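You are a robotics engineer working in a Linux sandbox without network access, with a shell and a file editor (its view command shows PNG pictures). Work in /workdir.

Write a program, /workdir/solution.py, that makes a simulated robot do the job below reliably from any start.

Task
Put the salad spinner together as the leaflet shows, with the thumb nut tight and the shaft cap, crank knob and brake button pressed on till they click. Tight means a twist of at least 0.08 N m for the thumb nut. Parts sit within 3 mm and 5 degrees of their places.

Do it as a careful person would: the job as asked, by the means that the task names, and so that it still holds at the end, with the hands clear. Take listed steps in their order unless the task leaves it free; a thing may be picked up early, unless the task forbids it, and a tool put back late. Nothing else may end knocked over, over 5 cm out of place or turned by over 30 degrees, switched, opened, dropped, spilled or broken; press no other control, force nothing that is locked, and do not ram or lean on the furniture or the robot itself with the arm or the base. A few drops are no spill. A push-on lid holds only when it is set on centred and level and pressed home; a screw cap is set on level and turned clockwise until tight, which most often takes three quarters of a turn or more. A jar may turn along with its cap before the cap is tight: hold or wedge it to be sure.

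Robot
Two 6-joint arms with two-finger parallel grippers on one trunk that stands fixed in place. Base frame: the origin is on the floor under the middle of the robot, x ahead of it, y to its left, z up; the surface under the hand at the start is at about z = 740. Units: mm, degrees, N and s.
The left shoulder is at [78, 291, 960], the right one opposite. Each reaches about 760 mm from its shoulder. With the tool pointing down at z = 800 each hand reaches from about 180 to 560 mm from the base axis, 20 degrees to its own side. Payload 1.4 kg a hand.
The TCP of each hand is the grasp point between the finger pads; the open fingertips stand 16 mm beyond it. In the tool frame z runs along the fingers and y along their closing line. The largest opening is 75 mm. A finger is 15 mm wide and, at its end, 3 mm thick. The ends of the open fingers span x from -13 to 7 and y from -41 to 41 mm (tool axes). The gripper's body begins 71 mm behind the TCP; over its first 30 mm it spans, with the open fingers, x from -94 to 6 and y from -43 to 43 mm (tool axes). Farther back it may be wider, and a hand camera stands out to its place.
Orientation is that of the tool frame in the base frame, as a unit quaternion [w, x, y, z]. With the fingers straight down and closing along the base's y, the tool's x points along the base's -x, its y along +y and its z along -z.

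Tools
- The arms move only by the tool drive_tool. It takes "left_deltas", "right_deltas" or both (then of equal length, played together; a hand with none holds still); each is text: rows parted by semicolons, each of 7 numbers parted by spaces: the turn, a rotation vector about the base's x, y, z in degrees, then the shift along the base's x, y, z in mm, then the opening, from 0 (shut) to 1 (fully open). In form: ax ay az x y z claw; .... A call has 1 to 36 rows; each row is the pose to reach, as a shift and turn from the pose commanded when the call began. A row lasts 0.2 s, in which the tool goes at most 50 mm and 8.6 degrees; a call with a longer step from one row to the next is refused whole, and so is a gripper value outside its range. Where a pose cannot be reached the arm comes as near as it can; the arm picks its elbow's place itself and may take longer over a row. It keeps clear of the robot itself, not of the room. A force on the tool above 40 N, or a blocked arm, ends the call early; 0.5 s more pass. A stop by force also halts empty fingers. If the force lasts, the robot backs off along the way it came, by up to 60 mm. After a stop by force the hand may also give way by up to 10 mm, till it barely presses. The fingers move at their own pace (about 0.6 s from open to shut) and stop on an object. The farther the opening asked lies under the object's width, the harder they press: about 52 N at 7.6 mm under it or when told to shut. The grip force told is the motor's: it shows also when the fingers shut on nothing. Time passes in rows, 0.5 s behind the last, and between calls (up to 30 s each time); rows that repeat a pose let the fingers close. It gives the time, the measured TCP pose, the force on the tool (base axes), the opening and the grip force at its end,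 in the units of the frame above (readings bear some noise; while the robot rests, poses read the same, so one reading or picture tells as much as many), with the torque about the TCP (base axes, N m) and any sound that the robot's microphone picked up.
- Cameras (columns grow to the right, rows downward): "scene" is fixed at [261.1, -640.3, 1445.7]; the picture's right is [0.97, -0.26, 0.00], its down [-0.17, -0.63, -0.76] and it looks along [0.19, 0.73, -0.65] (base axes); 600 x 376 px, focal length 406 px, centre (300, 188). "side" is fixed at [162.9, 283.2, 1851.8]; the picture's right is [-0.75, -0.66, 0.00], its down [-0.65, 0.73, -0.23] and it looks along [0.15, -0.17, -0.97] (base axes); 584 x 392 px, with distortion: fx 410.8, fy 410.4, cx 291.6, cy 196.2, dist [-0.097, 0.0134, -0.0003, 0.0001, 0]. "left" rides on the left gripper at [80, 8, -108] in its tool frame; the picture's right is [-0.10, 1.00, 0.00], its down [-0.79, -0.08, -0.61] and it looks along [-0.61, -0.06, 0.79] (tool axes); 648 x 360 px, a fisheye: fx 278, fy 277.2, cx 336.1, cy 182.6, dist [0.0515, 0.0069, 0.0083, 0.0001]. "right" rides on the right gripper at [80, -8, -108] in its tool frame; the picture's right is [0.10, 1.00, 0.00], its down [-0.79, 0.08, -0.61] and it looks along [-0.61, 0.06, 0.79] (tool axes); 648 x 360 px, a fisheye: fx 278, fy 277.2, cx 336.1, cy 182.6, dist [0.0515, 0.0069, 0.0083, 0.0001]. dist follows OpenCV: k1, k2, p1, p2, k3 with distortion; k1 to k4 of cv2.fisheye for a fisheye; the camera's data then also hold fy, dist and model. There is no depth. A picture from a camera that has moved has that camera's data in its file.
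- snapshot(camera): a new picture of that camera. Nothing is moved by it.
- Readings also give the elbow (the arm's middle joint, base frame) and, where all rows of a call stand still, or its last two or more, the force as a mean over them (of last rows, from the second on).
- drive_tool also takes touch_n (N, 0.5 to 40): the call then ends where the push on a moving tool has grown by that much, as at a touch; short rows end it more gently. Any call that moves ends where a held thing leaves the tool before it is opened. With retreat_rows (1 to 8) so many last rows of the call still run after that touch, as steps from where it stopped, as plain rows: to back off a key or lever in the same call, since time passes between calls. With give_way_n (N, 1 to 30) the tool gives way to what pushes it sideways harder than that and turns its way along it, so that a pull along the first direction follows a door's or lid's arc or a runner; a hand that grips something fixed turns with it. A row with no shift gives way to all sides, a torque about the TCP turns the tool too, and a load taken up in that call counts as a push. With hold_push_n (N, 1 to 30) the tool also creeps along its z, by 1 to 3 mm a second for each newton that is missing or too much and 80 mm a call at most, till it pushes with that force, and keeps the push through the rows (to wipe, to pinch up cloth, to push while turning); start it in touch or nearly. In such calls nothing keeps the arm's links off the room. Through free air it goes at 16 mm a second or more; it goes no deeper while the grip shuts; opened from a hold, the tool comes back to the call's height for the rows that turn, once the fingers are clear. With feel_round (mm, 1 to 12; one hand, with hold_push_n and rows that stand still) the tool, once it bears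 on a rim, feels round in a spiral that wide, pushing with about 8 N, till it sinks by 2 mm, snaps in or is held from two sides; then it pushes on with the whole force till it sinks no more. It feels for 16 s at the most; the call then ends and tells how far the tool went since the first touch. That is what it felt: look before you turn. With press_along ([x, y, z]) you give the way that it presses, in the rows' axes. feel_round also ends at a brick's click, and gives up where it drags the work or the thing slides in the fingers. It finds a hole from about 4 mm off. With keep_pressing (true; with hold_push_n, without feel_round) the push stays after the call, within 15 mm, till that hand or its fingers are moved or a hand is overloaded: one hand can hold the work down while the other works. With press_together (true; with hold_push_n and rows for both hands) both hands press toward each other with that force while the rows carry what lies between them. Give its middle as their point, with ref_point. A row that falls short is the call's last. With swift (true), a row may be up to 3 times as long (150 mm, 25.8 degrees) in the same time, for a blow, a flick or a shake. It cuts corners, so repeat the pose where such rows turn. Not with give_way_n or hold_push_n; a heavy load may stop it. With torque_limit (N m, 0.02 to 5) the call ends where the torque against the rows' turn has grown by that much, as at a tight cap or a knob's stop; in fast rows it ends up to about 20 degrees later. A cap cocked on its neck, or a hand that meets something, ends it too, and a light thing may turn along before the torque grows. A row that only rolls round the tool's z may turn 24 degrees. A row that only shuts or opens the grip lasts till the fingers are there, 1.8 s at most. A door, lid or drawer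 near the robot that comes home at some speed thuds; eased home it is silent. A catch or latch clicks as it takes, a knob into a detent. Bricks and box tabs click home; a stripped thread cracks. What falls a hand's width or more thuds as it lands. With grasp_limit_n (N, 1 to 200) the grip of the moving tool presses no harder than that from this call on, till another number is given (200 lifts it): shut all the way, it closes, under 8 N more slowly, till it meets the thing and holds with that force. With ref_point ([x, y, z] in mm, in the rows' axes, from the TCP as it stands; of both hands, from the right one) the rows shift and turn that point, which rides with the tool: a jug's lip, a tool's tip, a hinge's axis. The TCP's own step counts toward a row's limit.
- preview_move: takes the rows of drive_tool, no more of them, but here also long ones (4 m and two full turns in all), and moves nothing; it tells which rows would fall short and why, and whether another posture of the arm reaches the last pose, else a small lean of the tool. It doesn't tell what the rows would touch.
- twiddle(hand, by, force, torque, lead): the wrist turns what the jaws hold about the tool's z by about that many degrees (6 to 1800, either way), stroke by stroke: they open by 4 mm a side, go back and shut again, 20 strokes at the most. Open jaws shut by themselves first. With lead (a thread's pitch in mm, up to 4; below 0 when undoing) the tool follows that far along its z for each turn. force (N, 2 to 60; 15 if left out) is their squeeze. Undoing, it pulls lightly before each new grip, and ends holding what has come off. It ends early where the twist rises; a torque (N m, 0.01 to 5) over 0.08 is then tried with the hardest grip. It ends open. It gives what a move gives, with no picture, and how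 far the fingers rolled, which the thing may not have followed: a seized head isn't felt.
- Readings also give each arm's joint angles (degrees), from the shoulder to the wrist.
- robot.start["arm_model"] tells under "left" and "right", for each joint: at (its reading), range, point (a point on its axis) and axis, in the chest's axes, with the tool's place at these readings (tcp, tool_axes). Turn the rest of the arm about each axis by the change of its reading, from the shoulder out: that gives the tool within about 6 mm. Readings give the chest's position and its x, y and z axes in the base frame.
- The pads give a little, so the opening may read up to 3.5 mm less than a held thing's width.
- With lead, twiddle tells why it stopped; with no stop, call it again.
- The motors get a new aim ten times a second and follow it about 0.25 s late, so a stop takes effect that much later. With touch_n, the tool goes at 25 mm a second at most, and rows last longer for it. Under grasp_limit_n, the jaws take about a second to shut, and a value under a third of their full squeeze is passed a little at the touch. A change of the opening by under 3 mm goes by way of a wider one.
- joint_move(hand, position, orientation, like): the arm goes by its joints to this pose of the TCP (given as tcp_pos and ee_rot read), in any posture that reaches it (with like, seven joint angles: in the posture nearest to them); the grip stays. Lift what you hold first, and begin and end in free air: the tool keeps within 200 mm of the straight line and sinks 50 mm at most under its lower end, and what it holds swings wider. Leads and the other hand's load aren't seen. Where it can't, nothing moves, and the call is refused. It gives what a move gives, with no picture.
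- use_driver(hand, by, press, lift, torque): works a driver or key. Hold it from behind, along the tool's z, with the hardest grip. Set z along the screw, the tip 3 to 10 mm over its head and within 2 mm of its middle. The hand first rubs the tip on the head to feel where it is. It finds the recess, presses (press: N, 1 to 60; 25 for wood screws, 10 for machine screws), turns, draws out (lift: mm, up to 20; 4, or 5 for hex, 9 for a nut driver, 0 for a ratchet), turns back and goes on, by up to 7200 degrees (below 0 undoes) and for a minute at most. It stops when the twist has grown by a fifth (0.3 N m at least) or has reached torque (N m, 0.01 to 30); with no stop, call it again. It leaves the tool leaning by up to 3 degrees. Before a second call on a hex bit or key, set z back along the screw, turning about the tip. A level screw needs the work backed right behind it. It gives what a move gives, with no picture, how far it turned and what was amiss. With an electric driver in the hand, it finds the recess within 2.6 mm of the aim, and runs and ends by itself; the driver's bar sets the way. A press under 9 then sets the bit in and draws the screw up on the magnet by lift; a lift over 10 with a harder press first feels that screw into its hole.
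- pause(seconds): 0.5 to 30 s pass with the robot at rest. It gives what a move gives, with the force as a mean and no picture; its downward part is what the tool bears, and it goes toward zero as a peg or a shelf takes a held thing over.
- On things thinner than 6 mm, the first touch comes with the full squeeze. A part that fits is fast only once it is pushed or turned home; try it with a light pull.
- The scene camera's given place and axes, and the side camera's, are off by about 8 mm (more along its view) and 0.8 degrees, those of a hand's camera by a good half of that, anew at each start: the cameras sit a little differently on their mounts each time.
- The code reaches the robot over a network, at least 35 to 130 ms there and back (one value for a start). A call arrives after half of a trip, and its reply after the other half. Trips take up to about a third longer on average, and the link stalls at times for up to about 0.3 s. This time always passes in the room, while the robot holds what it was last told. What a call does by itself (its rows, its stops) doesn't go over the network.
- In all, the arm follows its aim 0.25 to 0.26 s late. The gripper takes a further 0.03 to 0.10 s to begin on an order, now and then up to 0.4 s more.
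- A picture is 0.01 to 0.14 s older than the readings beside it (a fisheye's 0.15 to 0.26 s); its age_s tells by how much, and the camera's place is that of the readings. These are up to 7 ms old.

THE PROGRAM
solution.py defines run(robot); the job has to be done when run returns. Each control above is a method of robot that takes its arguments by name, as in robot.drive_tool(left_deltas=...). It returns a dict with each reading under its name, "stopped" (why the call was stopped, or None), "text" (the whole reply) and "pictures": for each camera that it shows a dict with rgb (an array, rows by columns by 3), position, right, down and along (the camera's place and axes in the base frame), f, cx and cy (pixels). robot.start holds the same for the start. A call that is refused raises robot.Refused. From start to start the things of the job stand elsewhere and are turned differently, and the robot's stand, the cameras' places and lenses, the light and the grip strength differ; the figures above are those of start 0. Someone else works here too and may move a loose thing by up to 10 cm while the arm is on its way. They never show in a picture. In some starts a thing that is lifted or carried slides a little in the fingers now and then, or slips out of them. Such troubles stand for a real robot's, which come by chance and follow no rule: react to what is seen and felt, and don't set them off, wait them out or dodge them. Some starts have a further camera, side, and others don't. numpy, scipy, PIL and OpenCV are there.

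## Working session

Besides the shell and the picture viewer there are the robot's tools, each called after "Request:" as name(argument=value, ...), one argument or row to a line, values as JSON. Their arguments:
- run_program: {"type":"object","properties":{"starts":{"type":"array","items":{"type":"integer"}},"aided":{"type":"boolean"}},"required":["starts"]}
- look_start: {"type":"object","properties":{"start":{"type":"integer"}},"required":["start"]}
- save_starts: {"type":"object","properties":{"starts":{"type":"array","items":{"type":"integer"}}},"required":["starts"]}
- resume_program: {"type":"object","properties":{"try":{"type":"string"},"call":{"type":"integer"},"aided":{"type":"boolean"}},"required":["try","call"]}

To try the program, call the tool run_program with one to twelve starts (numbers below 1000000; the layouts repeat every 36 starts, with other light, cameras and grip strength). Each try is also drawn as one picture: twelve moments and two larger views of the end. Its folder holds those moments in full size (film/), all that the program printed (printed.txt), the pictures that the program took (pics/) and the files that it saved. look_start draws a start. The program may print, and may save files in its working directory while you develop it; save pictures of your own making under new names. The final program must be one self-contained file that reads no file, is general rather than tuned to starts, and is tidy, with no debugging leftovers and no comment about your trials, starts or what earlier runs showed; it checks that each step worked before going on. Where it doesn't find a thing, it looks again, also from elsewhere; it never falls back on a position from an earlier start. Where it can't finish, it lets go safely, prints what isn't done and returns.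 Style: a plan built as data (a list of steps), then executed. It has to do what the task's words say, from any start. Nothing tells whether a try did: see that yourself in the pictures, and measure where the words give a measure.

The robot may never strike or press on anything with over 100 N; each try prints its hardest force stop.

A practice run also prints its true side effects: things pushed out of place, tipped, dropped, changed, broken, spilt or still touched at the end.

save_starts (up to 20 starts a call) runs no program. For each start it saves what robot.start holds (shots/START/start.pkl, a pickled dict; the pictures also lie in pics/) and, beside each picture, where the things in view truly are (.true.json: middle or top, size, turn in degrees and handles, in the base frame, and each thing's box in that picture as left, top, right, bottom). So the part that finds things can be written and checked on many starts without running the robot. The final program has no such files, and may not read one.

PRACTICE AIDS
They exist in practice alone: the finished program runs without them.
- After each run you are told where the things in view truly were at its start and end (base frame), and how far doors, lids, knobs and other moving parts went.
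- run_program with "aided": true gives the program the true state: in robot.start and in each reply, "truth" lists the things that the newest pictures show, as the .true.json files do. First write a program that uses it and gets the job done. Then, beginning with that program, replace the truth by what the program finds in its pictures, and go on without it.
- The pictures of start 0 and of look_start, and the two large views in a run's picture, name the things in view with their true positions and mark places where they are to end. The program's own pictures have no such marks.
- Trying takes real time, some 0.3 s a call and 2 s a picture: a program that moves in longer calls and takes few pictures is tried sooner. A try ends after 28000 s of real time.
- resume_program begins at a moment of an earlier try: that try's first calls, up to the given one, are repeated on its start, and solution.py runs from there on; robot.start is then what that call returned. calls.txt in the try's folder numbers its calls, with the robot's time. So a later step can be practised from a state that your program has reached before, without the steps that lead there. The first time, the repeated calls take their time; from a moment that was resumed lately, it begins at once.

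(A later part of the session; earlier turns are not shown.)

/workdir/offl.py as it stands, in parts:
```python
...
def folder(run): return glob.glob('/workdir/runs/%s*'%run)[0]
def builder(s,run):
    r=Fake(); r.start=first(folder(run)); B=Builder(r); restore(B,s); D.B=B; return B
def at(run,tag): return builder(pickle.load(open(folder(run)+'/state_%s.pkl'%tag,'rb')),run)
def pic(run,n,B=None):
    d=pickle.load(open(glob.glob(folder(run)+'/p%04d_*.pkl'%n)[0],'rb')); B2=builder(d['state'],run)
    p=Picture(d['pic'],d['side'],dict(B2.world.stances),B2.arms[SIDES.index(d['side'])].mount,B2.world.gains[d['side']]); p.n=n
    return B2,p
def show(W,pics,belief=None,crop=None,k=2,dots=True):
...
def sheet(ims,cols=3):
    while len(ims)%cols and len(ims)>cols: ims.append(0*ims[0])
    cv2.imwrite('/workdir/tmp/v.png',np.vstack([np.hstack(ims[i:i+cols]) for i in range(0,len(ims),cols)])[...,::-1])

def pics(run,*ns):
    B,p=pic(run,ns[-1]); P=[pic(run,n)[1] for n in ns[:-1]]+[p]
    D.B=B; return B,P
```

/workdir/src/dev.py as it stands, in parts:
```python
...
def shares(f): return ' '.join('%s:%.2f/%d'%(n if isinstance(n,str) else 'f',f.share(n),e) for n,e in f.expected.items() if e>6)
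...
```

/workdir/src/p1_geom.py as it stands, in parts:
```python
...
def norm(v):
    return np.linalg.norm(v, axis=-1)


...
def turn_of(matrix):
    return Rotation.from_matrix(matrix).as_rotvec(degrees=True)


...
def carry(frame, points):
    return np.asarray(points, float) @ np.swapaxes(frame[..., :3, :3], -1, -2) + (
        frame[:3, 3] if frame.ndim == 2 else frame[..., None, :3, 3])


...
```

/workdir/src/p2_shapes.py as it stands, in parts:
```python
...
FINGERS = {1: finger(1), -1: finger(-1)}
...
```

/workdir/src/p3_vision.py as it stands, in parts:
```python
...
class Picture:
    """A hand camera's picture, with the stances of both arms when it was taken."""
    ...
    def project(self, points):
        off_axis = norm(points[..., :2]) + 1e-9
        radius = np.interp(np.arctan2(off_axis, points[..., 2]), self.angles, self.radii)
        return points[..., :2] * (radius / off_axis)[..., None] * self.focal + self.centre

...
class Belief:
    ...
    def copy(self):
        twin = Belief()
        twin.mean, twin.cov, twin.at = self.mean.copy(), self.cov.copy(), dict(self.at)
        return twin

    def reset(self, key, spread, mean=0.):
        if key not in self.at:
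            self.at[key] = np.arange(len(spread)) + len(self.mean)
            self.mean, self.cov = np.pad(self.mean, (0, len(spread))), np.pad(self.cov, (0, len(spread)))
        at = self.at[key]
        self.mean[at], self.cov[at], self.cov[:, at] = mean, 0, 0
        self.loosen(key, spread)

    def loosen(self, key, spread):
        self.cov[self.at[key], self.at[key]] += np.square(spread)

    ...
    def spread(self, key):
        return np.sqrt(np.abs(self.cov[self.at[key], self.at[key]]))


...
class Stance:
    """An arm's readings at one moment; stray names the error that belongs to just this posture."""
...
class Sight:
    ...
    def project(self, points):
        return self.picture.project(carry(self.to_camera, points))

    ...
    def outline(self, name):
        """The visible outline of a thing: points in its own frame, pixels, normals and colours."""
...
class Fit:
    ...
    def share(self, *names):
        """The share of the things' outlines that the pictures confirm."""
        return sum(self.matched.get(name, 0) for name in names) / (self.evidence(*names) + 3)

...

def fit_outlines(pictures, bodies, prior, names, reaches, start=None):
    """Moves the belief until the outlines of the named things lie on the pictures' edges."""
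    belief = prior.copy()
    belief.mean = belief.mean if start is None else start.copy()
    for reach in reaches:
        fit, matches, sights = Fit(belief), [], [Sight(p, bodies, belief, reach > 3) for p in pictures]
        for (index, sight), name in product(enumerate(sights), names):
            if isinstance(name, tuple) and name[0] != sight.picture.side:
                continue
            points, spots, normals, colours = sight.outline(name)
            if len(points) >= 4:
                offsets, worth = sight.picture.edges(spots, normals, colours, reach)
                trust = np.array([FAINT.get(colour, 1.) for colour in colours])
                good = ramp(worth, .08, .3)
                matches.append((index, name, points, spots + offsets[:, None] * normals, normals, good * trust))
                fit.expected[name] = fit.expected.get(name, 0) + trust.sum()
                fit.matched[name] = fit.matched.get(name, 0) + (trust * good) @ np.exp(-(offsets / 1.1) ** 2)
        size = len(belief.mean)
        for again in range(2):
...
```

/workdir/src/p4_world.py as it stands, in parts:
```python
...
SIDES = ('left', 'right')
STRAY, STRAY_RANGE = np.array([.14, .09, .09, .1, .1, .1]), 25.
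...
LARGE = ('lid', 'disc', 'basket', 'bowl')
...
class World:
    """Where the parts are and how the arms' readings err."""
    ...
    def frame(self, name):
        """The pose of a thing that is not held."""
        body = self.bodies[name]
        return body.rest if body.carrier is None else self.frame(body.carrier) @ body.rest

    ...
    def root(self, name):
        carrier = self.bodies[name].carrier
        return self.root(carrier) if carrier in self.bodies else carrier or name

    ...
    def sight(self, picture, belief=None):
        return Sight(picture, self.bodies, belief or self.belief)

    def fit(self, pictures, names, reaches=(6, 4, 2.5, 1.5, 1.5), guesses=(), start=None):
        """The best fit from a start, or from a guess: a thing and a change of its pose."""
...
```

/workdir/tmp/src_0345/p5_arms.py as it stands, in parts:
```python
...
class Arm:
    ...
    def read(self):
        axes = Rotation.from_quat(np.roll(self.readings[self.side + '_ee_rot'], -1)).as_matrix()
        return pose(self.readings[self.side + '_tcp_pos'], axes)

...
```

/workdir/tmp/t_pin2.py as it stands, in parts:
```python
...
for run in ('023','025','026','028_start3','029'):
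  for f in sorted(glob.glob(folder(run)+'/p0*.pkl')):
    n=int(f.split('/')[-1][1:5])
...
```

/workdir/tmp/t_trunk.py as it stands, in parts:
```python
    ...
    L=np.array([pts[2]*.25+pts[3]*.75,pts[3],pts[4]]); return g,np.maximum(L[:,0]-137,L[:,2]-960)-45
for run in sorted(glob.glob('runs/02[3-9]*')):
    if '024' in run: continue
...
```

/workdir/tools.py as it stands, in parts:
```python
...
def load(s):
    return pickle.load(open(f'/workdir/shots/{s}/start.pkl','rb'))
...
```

View /workdir/tmp/v.png

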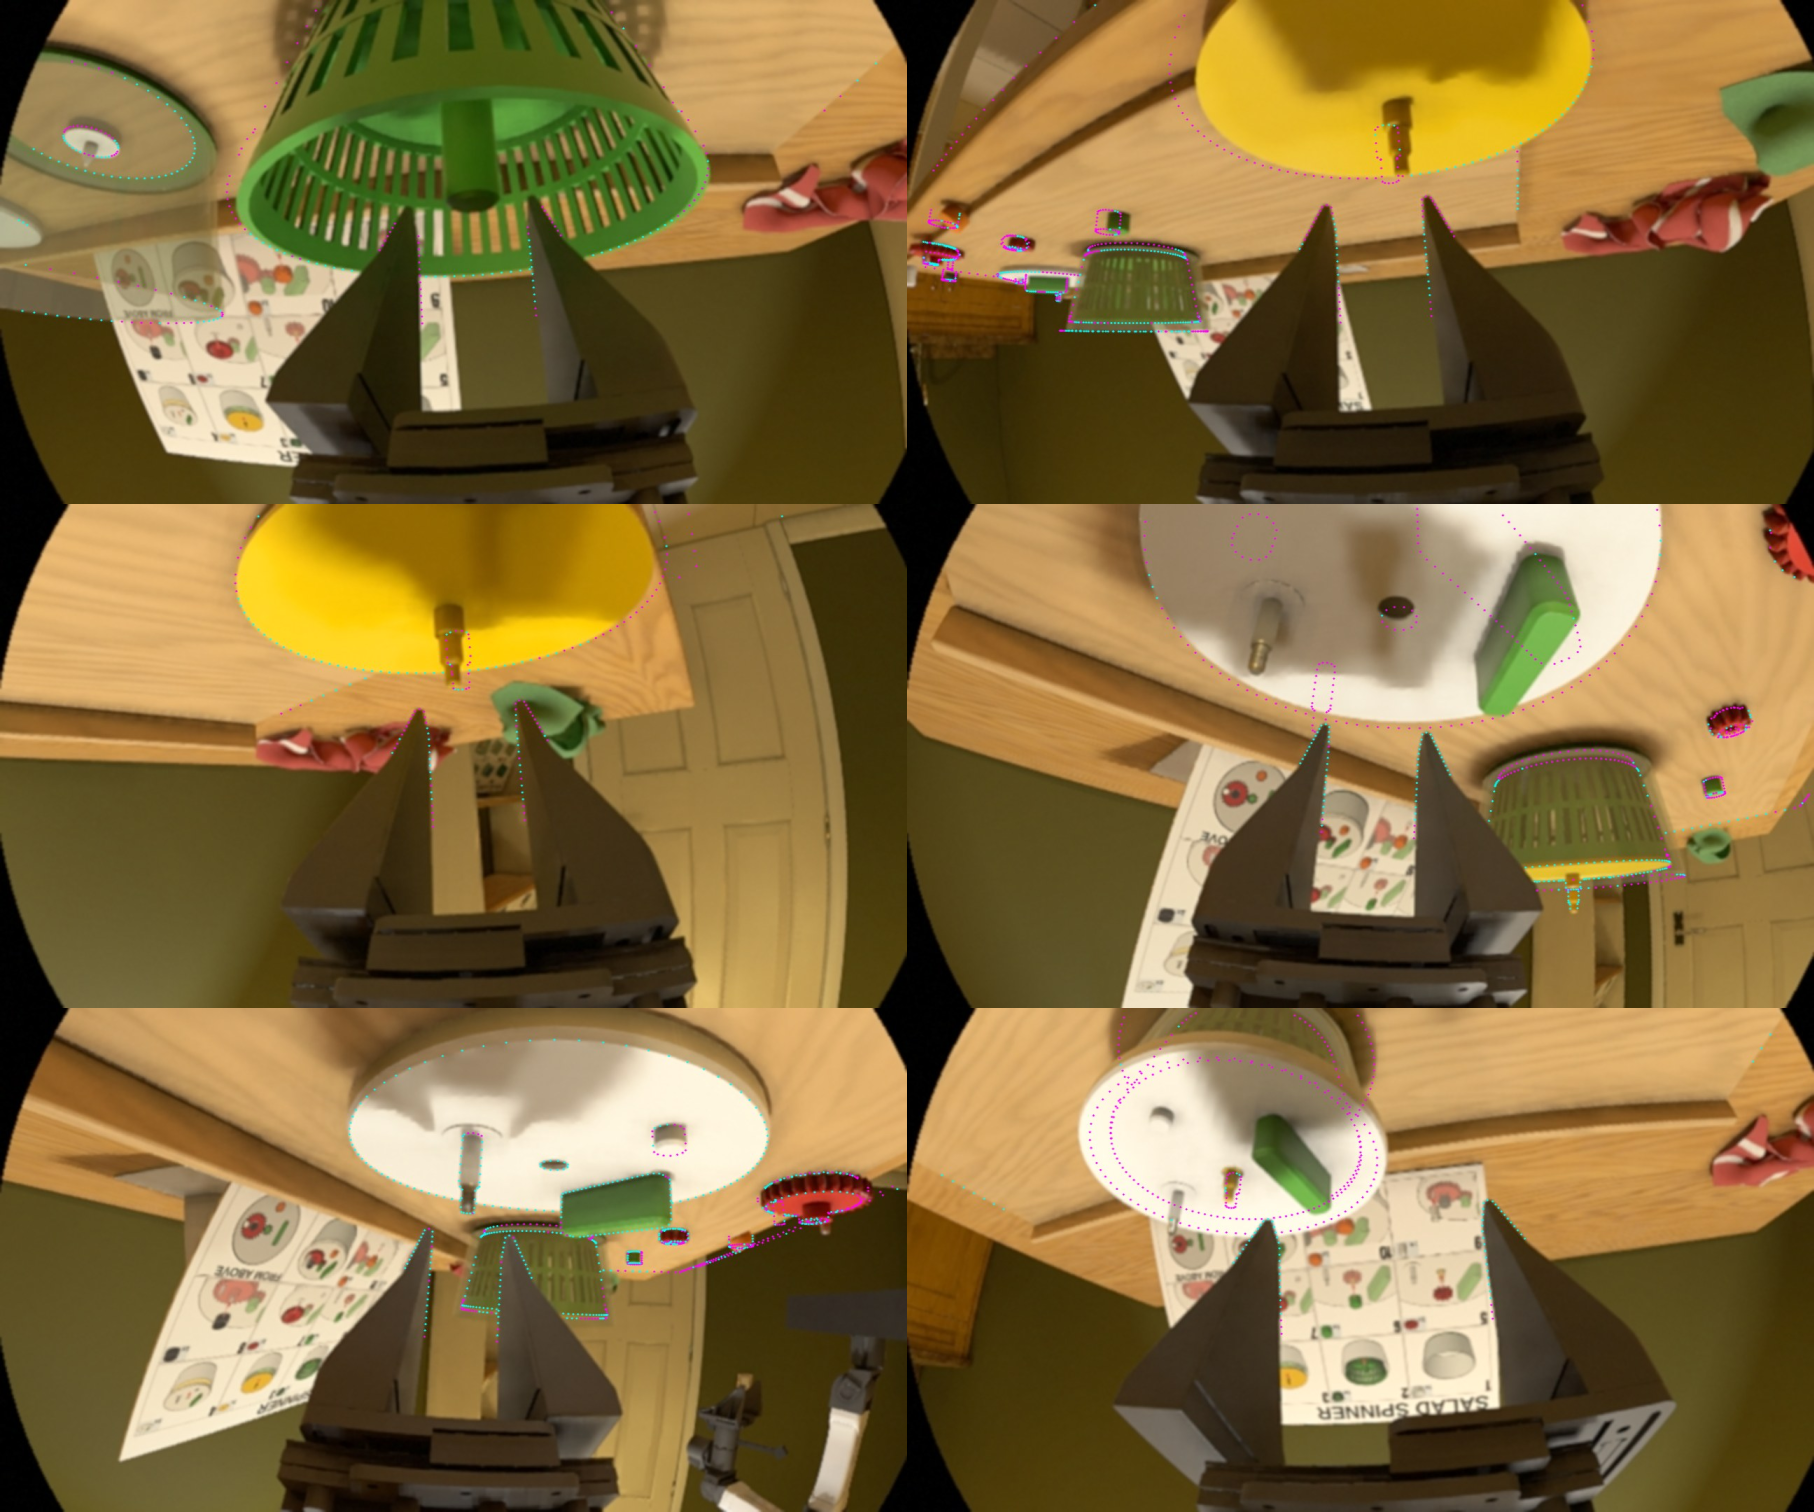

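```bash
cd /workdir && cat > tmp/t1.py <<'E'
exec(open('/workdir/offl.py').read())
np.set_printoptions(precision=2,suppress=True)
for tag in ('basket','disc','lid'):
    B=at('030',tag); W=B.world
    for s in SIDES:
        print(tag,s,*[(k,W.belief[s,k],W.belief.spread((s,k))) for k in ('mount','zero','base','sag')],sep='\n   ')
B,p=pic('030',59); print(p.stances['left'].width, {k:v for k,v in pickle.load(open(folder('030')+'/p0059_left.pkl','rb'))['pic'].items() if k!='rgb'})
ims=[]
for n in (29,59,62,94):
    B,P=pics('030',n); W=B.world; S=W.sight(P[0])
    ims+=show(W,P,crop=carry(S.frames[P[0].side][0],[0,0,0]),k=4)
sheet(ims,2)
E
python3 tmp/t1.py; sed -n 1,60p src/p3_vision.py
```

```text
basket
   left
   ('mount', array([ 0.06,  2.18,  8.82, -0.29, -0.16,  0.13]), array([0.08, 0.06, 0.06, 0.02, 0.03, 0.03]))
   ('zero', array([-0.12, -0.25, -4.9 ,  3.38, -1.01,  2.02]), array([0.18, 0.13, 0.34, 0.28, 0.02, 0.05]))
   ('base', array([ -6.24,   2.57, -16.56]), array([2.12, 2.22, 1.28]))
   ('sag', array([0.  , 0.02, 0.12, 0.75, 0.4 , 0.48]), array([0.  , 0.01, 0.03, 0.07, 0.19, 0.3 ]))
basket
   right
   ('mount', array([ 2.01, -3.61, -5.89, -0.11, -0.28, -0.02]), array([0.23, 0.16, 0.07, 0.06, 0.08, 0.04]))
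   ('zero', array([ 0.28,  0.88, -0.71,  3.04,  2.68, -1.98]), array([0.19, 0.19, 0.66, 0.62, 0.07, 0.11]))
   ('base', array([2.26, 2.72, 5.56]), array([2.16, 2.24, 2.72]))
   ('sag', array([0.  , 0.04, 0.  , 0.61, 1.12, 0.5 ]), array([0.  , 0.02, 0.04, 0.13, 0.33, 0.3 ]))
disc
   left
   ('mount', array([ 0.02,  2.24,  8.75, -0.29, -0.15,  0.13]), array([0.08, 0.06, 0.06, 0.02, 0.03, 0.03]))
   ('zero', array([-0.13, -0.14, -4.75,  2.99, -1.02,  2.  ]), array([0.17, 0.1 , 0.29, 0.23, 0.02, 0.04]))
   ('base', array([ -7.  ,   2.89, -14.41]), array([2.11, 2.21, 1.07]))
   ('sag', array([0.  , 0.01, 0.16, 0.66, 0.32, 0.47]), array([0.  , 0.01, 0.03, 0.06, 0.19, 0.3 ]))
disc
   right
   ('mount', array([ 2.  , -3.48, -5.91, -0.07, -0.27, -0.03]), array([0.22, 0.14, 0.06, 0.05, 0.08, 0.04]))
   ('zero', array([ 0.21,  0.78, -0.63,  3.07,  2.63, -2.07]), array([0.19, 0.18, 0.46, 0.38, 0.06, 0.1 ]))
   ('base', array([2.8 , 2.65, 5.37]), array([2.14, 2.22, 1.73]))
   ('sag', array([0.  , 0.03, 0.  , 0.59, 1.01, 0.51]), array([0.  , 0.02, 0.04, 0.1 , 0.32, 0.3 ]))
lid
   left
   ('mount', array([ 0.05,  2.23,  8.81, -0.29, -0.15,  0.14]), array([0.06, 0.05, 0.05, 0.02, 0.02, 0.03]))
   ('zero', array([-0.18, -0.37, -4.12,  2.25, -1.05,  2.02]), array([0.17, 0.09, 0.18, 0.11, 0.02, 0.04]))
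   ('base', array([ -7.37,   3.24, -11.39]), array([2.02, 2.15, 0.56]))
   ('sag', array([ 0.  ,  0.03,  0.2 ,  0.5 , -0.02,  0.45]), array([0.  , 0.01, 0.03, 0.05, 0.17, 0.3 ]))
lid
   right
   ('mount', array([ 1.92, -3.42, -5.92, -0.04, -0.24, -0.04]), array([0.2 , 0.13, 0.06, 0.05, 0.07, 0.03]))
   ('zero', array([ 0.28,  0.69, -0.3 ,  2.8 ,  2.64, -2.03]), array([0.18, 0.16, 0.42, 0.35, 0.06, 0.09]))
   ('base', array([3.22, 2.69, 6.36]), array([2.11, 2.16, 1.59]))
   ('sag', array([ 0.  ,  0.04, -0.  ,  0.44,  1.  ,  0.51]), array([0.  , 0.02, 0.04, 0.08, 0.32, 0.3 ]))
31.8 {'position': array([329. , 474.7, 849.7]), 'right': array([0.35, 0.94, 0.08]), 'down': array([ 0.17, -0.15,  0.97]), 'along': array([ 0.92, -0.32, -0.21]), 'f': 278.0, 'cx': 336.1, 'cy': 182.6, 'fy': 277.2, 'dist': array([0.05, 0.01, 0.01, 0.  ]), 'model': 'fisheye', 'age_s': 0.234}
# ---------------------------------------------------------------- pictures

WOOD = np.log([208., 156., 89.])


def ramp(value, low, high):
    return np.clip((value - low) / (high - low), 0, 1)


def likeness(colour, rgb):
    """How much each pixel looks like the named colour, from 0 to 1."""
    logs = np.log(rgb + 8) - WOOD
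    warm, deep = logs[..., 0] - logs[..., 1], logs[..., 1] - logs[..., 2]
    bright, greenish = np.log(rgb.max(-1) + 8) - WOOD[0], deep / 2 - warm
    if colour == 'green':
        return ramp(-warm, .14, .3) * ramp(greenish, .15, .3)
    if colour == 'yellow':
        return ramp(deep, .2, .4) * ramp(greenish, .1, .25) * ramp(warm, -.38, -.24)
    if colour == 'red':
        return ramp(warm - deep, .25, .55) * ramp(warm, 0, .15)
    if colour == 'orange':
        return ramp(warm - .25 * np.minimum(deep, .6) + .15 * bright, .08, .28) * ramp(deep - warm, -.5, -.3)
    if colour == 'tinted':
        return ramp(greenish, .04, .15)
    neutral = ramp(-abs(greenish), -.25, -.13)
    if colour == 'black':
        return ramp(-bright - .8 * np.minimum(deep, 0), .7, 1.2) * neutral
    return ramp(-deep, .1, .3) * ramp(bright, -1., -.6) * neutral


def pixels(image, spots):
    flat = np.asarray(spots, np.float32).reshape(-1, 2)
    padded = np.resize(flat, (len(flat) // 512 + 1, 512, 2))
    values = cv2.remap(image, padded, None, cv2.INTER_LINEAR, borderMode=cv2.BORDER_REPLICATE)
    return values.reshape((-1,) + image.shape[2:])[:len(flat)].reshape(spots.shape[:-1] + image.shape[2:])


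class Picture:
    """A hand camera's picture, with the stances of both arms when it was taken."""

    def __init__(self, data, side, stances, mount, gains):
        self.side, self.stances, self.mount = side, stances, mount
        self.rgb = cv2.GaussianBlur((data['rgb'] * gains).astype(np.float32), (0, 0), .6)
        self.focal, self.centre = np.array([data['f'], data['fy']]), np.array([data['cx'], data['cy']])
        self.angles = np.linspace(0, 1.7, 1000)
        self.radii = self.angles * np.polyval(np.r_[data['dist'][::-1], 1], self.angles ** 2)

    def project(self, points):
        off_axis = norm(points[..., :2]) + 1e-9
        radius = np.interp(np.arctan2(off_axis, points[..., 2]), self.angles, self.radii)
        return points[..., :2] * (radius / off_axis)[..., None] * self.focal + self.centre

    def rays(self, spots):
        flat = (spots - self.centre) / self.focal
        angle = np.interp(norm(flat), self.radii, self.angles)[..., None]
        return np.concatenate([unit(flat) * np.sin(angle), np.cos(angle)], -1)

    def contains(self, spots):
        size = np.array(self.rgb.shape[1::-1])
        return ((spots > 3) & (spots < size - 4)).all(-1) & (norm(spots - self.centre) < 1.17 * self.focal[0])
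```

View /workdir/tmp/v.png

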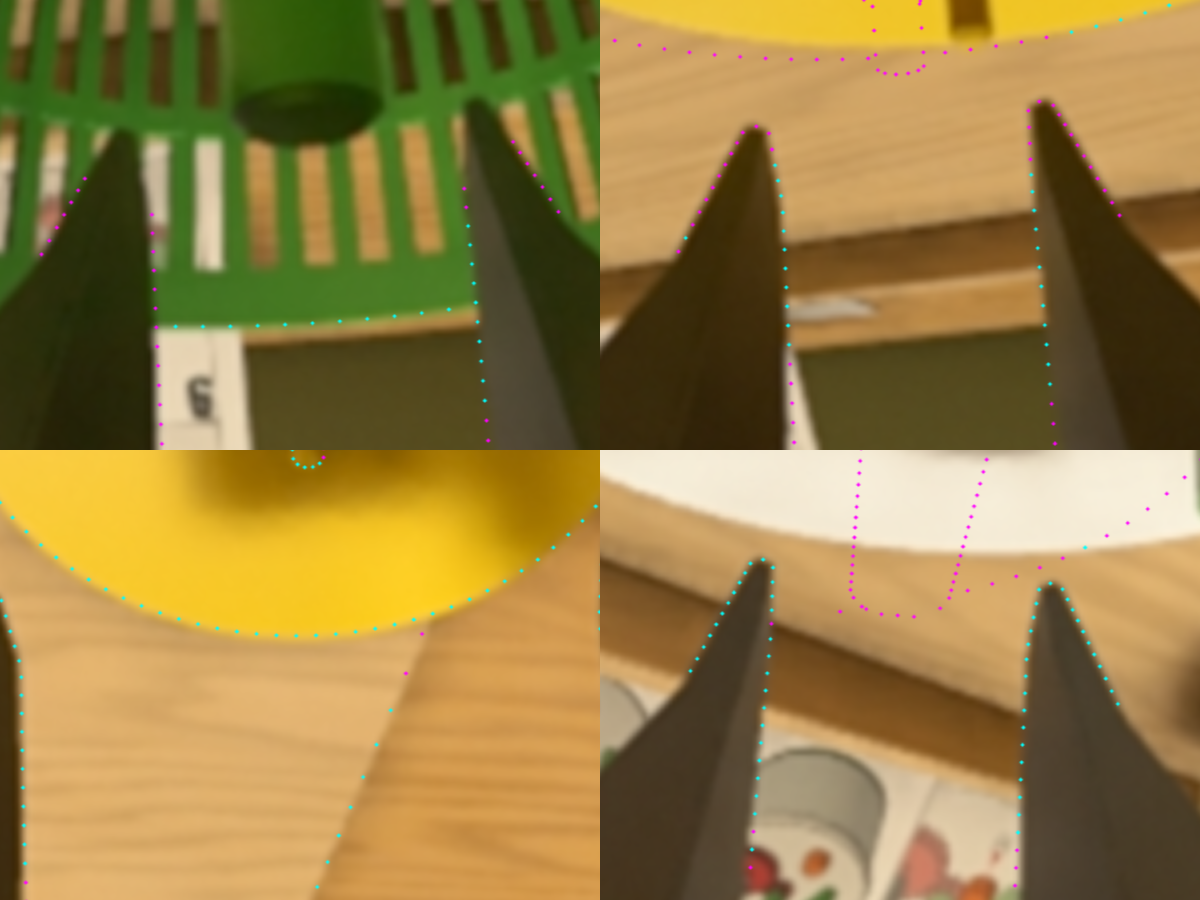

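```bash
cd /workdir && cat > tmp/t1.py <<'E'
exec(open('/workdir/offl.py').read())
np.set_printoptions(precision=2,suppress=True)
for side,sets in (('left',((59,66,53,89),(62,64,2,4,6),(59,66,62,64))),('right',((94,103),(97,99),(94,103,97,99)))):
  for ns in sets:
    P=[]
    for n in ns:
        f=glob.glob(folder('030')+'/p%04d_%s.pkl'%(n,side))
        if not f:
            continue
        P.append(pic('030',n)[1])
    P=[p for p in P if p.side==side]
    B=at('030','lid'); W=B.world; m=W.belief[side,'mount'].copy()
    W.belief.reset((side,'mount'),[3,3,5.5,.35,.35,.35]); st=W.belief.copy(); st.mean[st.at[side,'mount']]=m
    f=W.fit(P,[(side,1),(side,-1)],(4,3,2.5,2,1.5,1.5),start=st)
    print(side,[p.n for p in P],[p.stances[side].width for p in P],f.belief[side,'mount'],f.belief.spread((side,'mount')),shares(f))
print(sorted(os.listdir(folder('030')))[60:110])
E
python3 tmp/t1.py
```

```text
left [59, 66] [31.8, 32.0] [-0.28  2.33 10.82  0.09 -0.02 -0.47] [0.57 0.69 0.41 0.3  0.25 0.11] f:0.35/62 f:0.51/62
left [62, 64, 4, 6] [75.0, 75.0, 75.2, 75.2] [ 0.04  2.6   9.08 -0.08 -0.15  0.14] [0.34 0.28 0.08 0.12 0.13 0.04] f:0.86/124 f:0.88/124
left [59, 66, 62, 64] [31.8, 32.0, 75.0, 75.0] [ 0.19  2.58  9.27 -0.08 -0.21  0.1 ] [0.3  0.35 0.1  0.15 0.12 0.05] f:0.62/124 f:0.67/124
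right [94, 103] [36.0, 28.1] [ 2.23 -2.65 -5.78  0.23 -0.35  0.16] [0.44 0.61 0.26 0.23 0.17 0.09] f:0.85/62 f:0.80/62
right [97, 99] [74.9, 74.9] [ 1.4  -2.48 -5.83  0.33 -0.05  0.02] [0.49 0.46 0.12 0.18 0.18 0.06] f:0.88/62 f:0.89/62
right [94, 103, 97, 99] [36.0, 28.1, 74.9, 74.9] [ 2.04 -2.31 -5.87  0.38 -0.27  0.08] [0.25 0.4  0.1  0.16 0.1  0.05] f:0.87/124 f:0.86/124
['o0176_right.jpg', 'o0179_right.jpg', 'o0181_right.jpg', 'o0187_left.jpg', 'o0189_left.jpg', 'o0191_left.jpg', 'o0193_left.jpg', 'o0197_right.jpg', 'o0199_right.jpg', 'o0201_right.jpg', 'o0203_right.jpg', 'o0206_right.jpg', 'o0208_right.jpg', 'o0214_left.jpg', 'o0216_left.jpg', 'o0218_left.jpg', 'o0220_left.jpg', 'o0222_left.jpg', 'o0226_right.jpg', 'o0228_right.jpg', 'o0230_right.jpg', 'o0232_right.jpg', 'o0235_right.jpg', 'o0238_right.jpg', 'o0240_right.jpg', 'o0246_left.jpg', 'o0248_left.jpg', 'o0250_left.jpg', 'o0252_left.jpg', 'o0256_right.jpg', 'o0258_right.jpg', 'o0260_right.jpg', 'o0262_right.jpg', 'p0000_left.pkl', 'p0000_right.pkl', 'p0004_left.pkl', 'p0006_left.pkl', 'p0008_left.pkl', 'p0010_left.pkl', 'p0012_left.pkl', 'p0016_right.pkl', 'p0018_right.pkl', 'p0020_right.pkl', 'p0022_right.pkl', 'p0024_right.pkl', 'p0029_left.pkl', 'p0039_left.pkl', 'p0040_right.pkl', 'p0045_left.pkl', 'p0052_left.pkl']
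```

```bash
cd /workdir && cat > tmp/t1.py <<'E'
exec(open('/workdir/offl.py').read())
np.set_printoptions(precision=2,suppress=True)
for run in sorted(glob.glob('runs/02[3-9]*'))+['runs/030_start104']:
    fs=sorted(glob.glob(run+'/p0*.pkl')); out={}
    for f in fs[:70]:
        n=int(f.split('/')[-1][1:5]); d=pickle.load(open(f,'rb')); s=d['state']; side=d['side']
        if n<25: continue
        if any(b[0]==side for b in s['bodies'].values()): continue
        B=builder(s,run.split('/')[1]); W=B.world
        p=Picture(d['pic'],side,dict(W.stances),B.arms[SIDES.index(side)].mount,W.gains[side])
        ft=W.fit([p],[(side,1),(side,-1)],(1.5,))
        out.setdefault((side,p.stances[side].width>70),[]).append(round(ft.share((side,1),(side,-1)),2))
    print(run,[(s,W.belief[s,'mount'][:3],W.belief[s,'base']) for s in SIDES])
    for k in sorted(out): print('    ',k,np.array(out[k][:10]))
ims=[]
for n in (4,62,64,53):
    B,P=pics('030',n); W=at('030','lid').world; S=W.sight(P[0])
    ims+=[cv2.getRectSubPix(show(W,P,k=5)[0],(1200,450),tuple(map(float,5*S.project(carry(S.frames[P[0].side][0],[[0,0,0]]))[0])))]
sheet(ims,1)
E
python3 tmp/t1.py
```

```text
runs/023_start0 [('left', array([ 1.11, -2.93,  2.36]), array([ 9.  , -0.52, -1.61])), ('right', array([ 1.54, -4.1 ,  2.65]), array([2.4 , 2.01, 0.37]))]
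     ('left', False) [0.77 0.82 0.78 0.76 0.81 0.56 0.79 0.81 0.76 0.71]
     ('left', True) [0.83 0.87 0.78 0.8  0.81 0.8  0.82 0.77 0.75 0.82]
     ('right', False) [0.79 0.75]
     ('right', True) [0.61 0.49 0.55 0.67 0.65 0.61 0.68 0.63 0.64 0.61]
runs/024_start0 [('left', array([ 1.11, -2.93,  2.36]), array([ 9.  , -0.52, -1.61])), ('right', array([ 1.54, -4.1 ,  2.65]), array([2.4 , 2.01, 0.37]))]
runs/025_start0 [('left', array([ 0.72, -2.77,  2.27]), array([ 8.78, -0.49, -1.65])), ('right', array([ 1.46, -3.98,  2.58]), array([ 3.25,  1.88, -0.32]))]
     ('left', False) [0.76 0.75 0.81 0.79 0.78 0.78 0.73 0.8  0.78 0.79]
     ('left', True) [0.87 0.87 0.83 0.86]
     ('right', True) [0.77 0.76 0.75 0.75 0.76]
runs/026_start0 [('left', array([ 1.02, -2.9 ,  2.3 ]), array([ 9.09, -0.23, -1.66])), ('right', array([ 1.57, -4.01,  2.55]), array([2.33, 2.24, 0.17]))]
     ('left', False) [0.76 0.76 0.83 0.81]
     ('left', True) [0.83]
     ('right', True) [0.75 0.74 0.64 0.63 0.75 0.71 0.76]
runs/027_start28 [('left', array([ 3.25,  1.92, -1.74]), array([1.63, 2.04, 6.37])), ('right', array([ 2.57, -4.08,  2.77]), array([5.37, 1.22, 4.51]))]
     ('left', False) [0.41]
     ('right', True) [0.77 0.83 0.84 0.81 0.79 0.8  0.8  0.79 0.82 0.83]
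runs/028_start28 [('left', array([ 3.04,  2.02, -2.19]), array([1.12, 3.85, 5.61])), ('right', array([ 3.29, -4.49,  2.81]), array([1.78, 2.85, 3.38]))]
     ('left', False) [0.73]
     ('left', True) [0.74 0.76]
     ('right', False) [0.81]
     ('right', True) [0.82 0.82]
runs/028_start3 [('left', array([ 0.21, -0.36, -1.32]), array([-3.12, -2.68,  5.28])), ('right', array([-4.66, -3.93, -3.88]), array([ 1.61, -4.65,  3.23]))]
     ('left', False) [0.81]
     ('left', True) [0.85 0.82 0.84 0.83 0.85 0.83 0.85 0.83 0.86 0.82]
     ('right', False) [0.68 0.83 0.81]
     ('right', True) [0.84 0.78 0.81]
runs/028_start4 [('left', array([3.72, 1.69, 2.06]), array([ 3.61, -3.68,  2.98])), ('right', array([0.6 , 0.39, 0.64]), array([-2.84, -1.2 ,  3.27]))]
     ('left', True) [0.85 0.87]
     ('right', False) [0.73 0.84 0.85]
     ('right', True) [0.87 0.86 0.86 0.87 0.84 0.82]
runs/029_start61 [('left', array([ 1.24, -1.  , -2.79]), array([-13.88,  -1.09,   3.43])), ('right', array([0.93, 0.86, 7.05]), array([11.61, -1.29,  1.59]))]
     ('left', False) [0.08 0.29 0.34 0.59 0.8  0.79 0.8  0.81 0.75 0.79]
     ('left', True) [0.83 0.83 0.83 0.82 0.82 0.81 0.75 0.74 0.74 0.85]
     ('right', False) [0.77 0.69 0.61 0.64 0.76 0.62 0.71]
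     ('right', True) [0.79 0.77 0.79 0.86 0.68 0.73 0.69 0.69 0.71 0.78]
runs/030_start104 [('left', array([0.07, 2.16, 8.94]), array([ -7.47,   3.54, -11.86])), ('right', array([ 1.99, -3.33, -5.95]), array([3.64, 1.83, 5.73]))]
     ('left', False) [0.26 0.27 0.36 0.38 0.46]
     ('left', True) [0.81 0.82 0.8  0.87 0.86 0.86 0.84 0.85 0.85 0.86]
     ('right', False) [0.86 0.79]
     ('right', True) [0.83 0.85 0.83 0.82 0.87 0.88 0.83 0.88 0.87 0.83]
```

View /workdir/tmp/v.png

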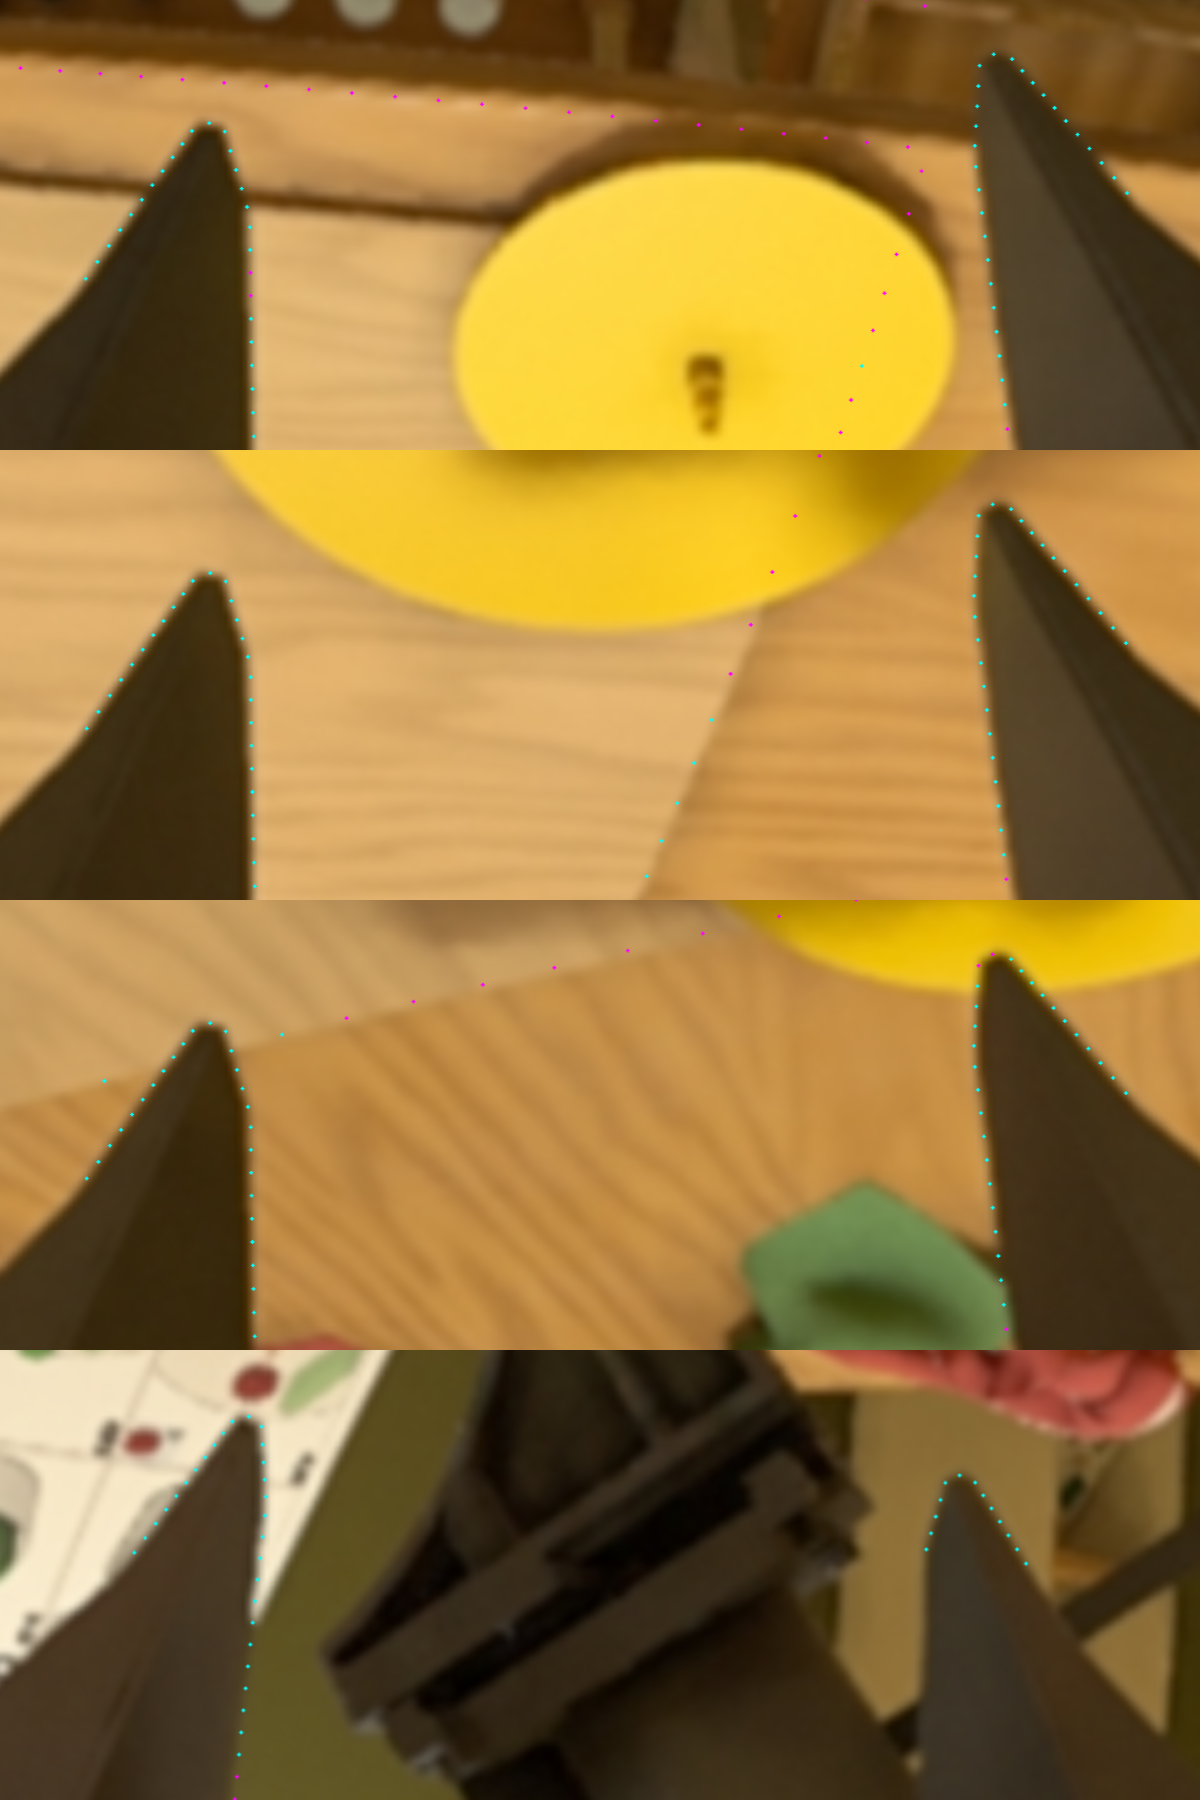

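```bash
cd /workdir && cat > tmp/t1.py <<'E'
exec(open('/workdir/offl.py').read())
np.set_printoptions(precision=2,suppress=True)
for n,part in ((29,'basket'),(59,'disc'),(66,'disc'),(94,'lid'),(103,'lid')):
  for k,reaches in ((0,(6,4,2.5,1.5,1.5)),(0,(16,12,9,6,4,2.5,1.5,1.5)),(3,(16,12,9,6,4,2.5,1.5,1.5)),(6,(16,12,9,6,4,2.5,1.5,1.5))):
    B,p=pic('030',n); W=B.world; side=p.side
    names=[m for m in W.bodies if not {m,W.root(m)}&B.unsure]
    W.belief.loosen(p.stances[side].stray,k*STRAY)
    T0=W.sight(p).frames[side][0]
    f=W.fit([p],names,reaches)
    S=W.sight(p,f.belief); T=S.frames[side][0]
    print(n,k,reaches[0],'tool moved',(T-T0)[:3,3],turn_of(T[:3,:3]@T0[:3,:3].T),'part',(S.frame(part)[0]-W.frame(part))[:3,3],'%.2f'%f.share(*names),shares(f),f.belief[p.stances[side].stray])
E
python3 tmp/t1.py
```

```text
29 0 6 tool moved [-1.4  -0.51 -0.09] [ 0.08  0.08 -0.35] part [ 0.52 -0.17  0.2 ] 0.56 basket:0.45/78 bowl:0.63/97 [ 0.1  -0.06  0.13  0.06 -0.08 -0.25]
29 0 16 tool moved [-1.46 -0.63 -0.29] [ 0.05  0.12 -0.33] part [ 2.69 -0.69  0.3 ] 0.54 basket:0.40/77 bowl:0.64/97 [ 0.09 -0.06  0.14  0.08 -0.09 -0.2 ]
29 3 16 tool moved [ 0.04 -0.53 -0.54] [-0.03 -0.33 -1.06] part [ 3.99 -0.69  0.09] 0.66 basket:0.51/79 bowl:0.76/97 [-0.06 -0.21  0.65 -0.76 -0.64 -0.86]
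29 6 16 tool moved [-0.96 -0.1  -0.43] [-0.02 -0.68 -1.  ] part [ 3.44 -0.27  0.22] 0.76 basket:0.67/80 bowl:0.82/97 [-0.07 -0.83  1.94 -1.79 -0.61 -0.87]
59 0 6 tool moved [ 0.41 -3.78  1.13] [-0.22 -0.23 -0.55] part [ 2.42 -0.08  0.18] 0.46 lid:0.45/94 disc:0.32/79 basket:0.57/121 board:0.21/25 [ 0.35 -0.07  0.02 -0.04 -0.3   0.  ]
59 0 16 tool moved [-3.04 -4.8   1.95] [-0.12 -0.16 -0.66] part [ 0.97  0.07 -0.23] 0.56 lid:0.62/95 disc:0.36/79 basket:0.68/122 board:0.26/26 [ 0.36 -0.16  0.14  0.09 -0.23 -0.17]
59 3 16 tool moved [-9.08 -5.89  5.29] [ 0.04  0.32 -0.12] part [ 1.84  0.83 -0.59] 0.69 lid:0.64/95 disc:0.64/80 basket:0.71/122 board:0.67/28 [ 0.35 -1.68  1.19  0.8   0.3   0.09]
59 6 16 tool moved [-9.58 -6.4   5.75] [ 0.17  0.2  -0.05] part [ 2.04  0.31 -0.28] 0.75 lid:0.67/95 disc:0.83/80 basket:0.72/122 board:0.68/28 [ 0.39 -2.44  2.05  0.47  0.4   0.16]
66 0 6 tool moved [-0.7   1.22  1.3 ] [0.25 0.   0.15] part [ 2.64  2.43 -0.12] 0.51 disc:0.52/81 board:0.34/9 [-0.07 -0.12 -0.01  0.06  0.21 -0.08]
66 0 16 tool moved [-0.78  1.52  1.27] [ 0.15 -0.03  0.2 ] part [ 2.45  1.05 -0.22] 0.50 disc:0.50/80 board:0.37/9 [-0.15 -0.13 -0.01  0.07  0.13 -0.04]
66 3 16 tool moved [-3.94 -1.39  2.87] [ 0.12 -0.05  0.27] part [ 3.81  1.95 -0.2 ] 0.77 disc:0.80/81 board:0.38/9 [ 0.23 -0.89  0.67  0.44  0.36  0.45]
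66 6 16 tool moved [-7.44 -2.73  3.15] [ 0.12 -0.03  0.69] part [ 0.45  0.91 -0.04] 0.81 disc:0.84/82 board:0.45/9 [ 0.43 -1.5   1.41  0.69  0.68  1.09]
94 0 6 tool moved [1.48 1.37 2.59] [ 0.23 -0.34  0.07] part [-0.63  0.82 -0.  ] 0.33 lid:0.03/128 disc:0.79/75 basket:0.31/58 board:0.41/16 [ 0.05 -0.1  -0.14 -0.16 -0.14  0.06]
94 0 16 tool moved [1.64 1.41 3.28] [ 0.2  -0.41  0.08] part [-1.13  0.41 -0.  ] 0.34 lid:0.04/130 disc:0.74/76 basket:0.42/58 board:0.40/16 [ 0.07 -0.13 -0.15 -0.14 -0.11  0.04]
94 3 16 tool moved [0.95 2.41 4.2 ] [ 0.08 -0.28 -0.24] part [-0.44  0.37 -0.01] 0.39 lid:0.03/130 disc:0.73/76 basket:0.68/59 board:0.43/15 [ 0.24 -0.29 -0.3   0.12  0.18  0.43]
94 6 16 tool moved [0.83 4.99 3.86] [ 0.04 -0.19 -0.55] part [-0.46 -0.2  -0.01] 0.42 lid:0.04/129 disc:0.72/75 basket:0.80/58 board:0.45/13 [ 0.55 -0.13 -0.59  0.2   0.48  0.98]
103 0 6 tool moved [ 0.27 -0.01  1.97] [ 0.39  0.09 -0.14] part [-0.56 -0.78  0.22] 0.71 lid:0.90/167 disc:0.23/33 basket:0.74/89 board:0.22/48 [-0.11 -0.09 -0.04  0.07 -0.18  0.2 ]
103 0 16 tool moved [ 0.32 -0.02  1.95] [ 0.41  0.1  -0.15] part [-0.52 -0.79  0.23] 0.71 lid:0.90/167 disc:0.22/33 basket:0.75/89 board:0.20/48 [-0.12 -0.09 -0.04  0.06 -0.18  0.22]
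103 3 16 tool moved [0.3  0.24 1.74] [ 0.51  0.13 -0.24] part [-0.54 -0.47  0.12] 0.71 lid:0.90/167 disc:0.22/33 basket:0.77/89 board:0.18/48 [-0.1  -0.06 -0.1   0.02 -0.4   0.39]
103 6 16 tool moved [0.27 0.42 1.64] [ 0.55  0.17 -0.26] part [-0.6  -0.29  0.08] 0.70 lid:0.90/167 disc:0.19/33 basket:0.77/89 board:0.17/48 [-0.09 -0.01 -0.18  0.06 -0.45  0.46]
```

```bash
cd /workdir && cat > tmp/t2.py <<'E'
exec(open('/workdir/offl.py').read())
np.set_printoptions(precision=2,suppress=True)
import inspect
code=open('/workdir/src/p3_vision.py').read(); code=code[code.index('def fit_outlines'):]
exec(code.replace("            points, spots, normals, colours = sight.outline(name)\n","            if name in getattr(sight.picture,'skip',()): continue\n            points, spots, normals, colours = sight.outline(name)\n"))
def load(n,side):
    d=pickle.load(open(folder('030')+'/p%04d_%s.pkl'%(n,side),'rb')); s=d['state']
    st={h:Stance(h,B.arms[SIDES.index(h)].chain,v[0],v[1],('stray',n)if h==side else None) for h,v in s['stances'].items()}
    p=Picture(d['pic'],side,st,B.arms[SIDES.index(side)].mount,W.gains[side]); p.n=n; return p
B=at('030','basket'); W=B.world
survey=[load(n,'left') for n in (0,4,6,8,10,12)]+[load(n,'right') for n in (16,18,20,22,24)]
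later=[load(n,'left') for n in (29,59,62,64,66)]
for p in later[1:]: p.skip=('basket','bowl')
def prior(scale=1):
    W0=World(); b=W0.belief
    for n in W.bodies: b.reset(n,[10,10,.2 if n in('basket','bowl','lid') else 2,.1,.1,8*(n=='lid')] if n!='board' else [5,5,0,0,0,.2])
    for p in survey+later: b.reset(('stray',p.n),STRAY*scale)
    return b
def start(b):
    m=b.mean.copy()
    for k in b.at:
        if k in W.belief.at and k[0] in SIDES: m[b.at[k]]=W.belief[k]
    return m
fing=list(product(SIDES,FINGERS))
for P,names,tag in ((survey,fing+['board',*LARGE],'survey'),(survey,['board',*LARGE],'survey no fingers'),(survey+later,fing+['board',*LARGE],'all'),(survey+later,['board',*LARGE],'all no fingers')):
    b=prior(); f=fit_outlines(P,W.bodies,b,names,(16,12,9,6,4,3,2,1.5,1.5),start(b))
    print(tag,shares(f))
    for k in ('mount','zero','base','sag'): print('   ',k,f.belief['left',k],f.belief.spread(('left',k)))
    print('   strays',np.array([norm(f.belief['stray',p.n]/STRAY) for p in P]), 'disc',f.belief['disc'])
E
python3 tmp/t2.py
```

```text
survey f:0.88/186 f:0.90/186 board:0.52/649 lid:0.82/1433 disc:0.87/509 basket:0.70/1000 bowl:0.80/1199 f:0.87/155 f:0.87/150
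    mount [-0.07  1.97  8.83 -0.38 -0.11  0.13] [0.22 0.15 0.06 0.06 0.09 0.03]
    zero [-0.15 -0.06 -1.   -0.22 -0.98  2.  ] [0.21 0.24 0.78 0.72 0.08 0.12]
    base [-7.75  0.93  1.73] [2.87 2.94 3.15]
    sag [0.   0.05 0.02 0.37 0.76 0.5 ] [0.   0.02 0.04 0.19 0.34 0.3 ]
   strays [0.78 0.94 1.44 1.18 2.02 2.11 2.17 2.56 1.83 1.2  3.95] disc [ 1.02 -1.04  0.17  0.02  0.05  0.  ]
survey no fingers board:0.51/597 lid:0.82/1411 disc:0.88/471 basket:0.69/955 bowl:0.80/1027
    mount [ 1.15  3.54  6.35 -0.55  0.06 -0.08] [0.88 1.44 1.35 0.08 0.22 0.27]
    zero [-0.23 -0.15 -0.56 -0.53 -0.97  1.66] [0.21 0.25 0.81 0.74 0.11 0.35]
    base [-7.28 -0.68 -0.39] [2.91 2.97 3.93]
    sag [0.   0.05 0.02 0.33 0.7  0.5 ] [0.   0.02 0.04 0.2  0.34 0.3 ]
   strays [0.63 1.02 0.77 1.43 1.32 2.1  1.86 0.83 1.67 0.92 4.03] disc [ 1.11 -0.51 -0.17  0.03  0.02  0.  ]
all f:0.76/331 f:0.76/331 board:0.52/709 lid:0.81/1539 disc:0.86/859 basket:0.72/1080 bowl:0.81/1300 f:0.86/155 f:0.87/151
    mount [-0.03  1.85  8.94 -0.43 -0.12  0.13] [0.15 0.12 0.05 0.05 0.06 0.03]
    zero [-0.14 -0.09 -0.03 -1.31 -0.92  1.96] [0.19 0.17 0.24 0.13 0.06 0.08]
    base [-8.05  0.3   5.95] [2.83 2.92 0.67]
    sag [0.   0.04 0.04 0.25 0.69 0.5 ] [0.   0.01 0.04 0.12 0.26 0.3 ]
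   strays [0.38 1.41 1.66 1.1  1.24 2.9  2.53 2.57 1.74 1.08 4.64 1.65 2.35 1.29 1.52 2.43] disc [ 2.15 -0.88 -0.62  0.1  -0.11  0.  ]
all no fingers board:0.50/671 lid:0.80/1520 disc:0.86/834 basket:0.73/1081 bowl:0.80/1195
    mount [-0.27  1.34  9.42 -0.6   0.08 -0.01] [0.74 0.82 0.56 0.06 0.22 0.27]
    zero [-0.08 -0.08  0.05 -1.33 -0.95  1.75] [0.19 0.18 0.25 0.17 0.08 0.34]
    base [-7.99  0.6   6.48] [2.86 2.92 1.4 ]
    sag [0.   0.04 0.04 0.31 0.83 0.5 ] [0.   0.01 0.04 0.13 0.27 0.3 ]
   strays [0.44 1.37 1.02 1.07 0.64 2.96 2.38 0.98 1.69 1.03 4.68 1.88 2.18 1.12 1.25 2.53] disc [ 2.16 -0.81 -0.63  0.13 -0.11  0.  ]
```

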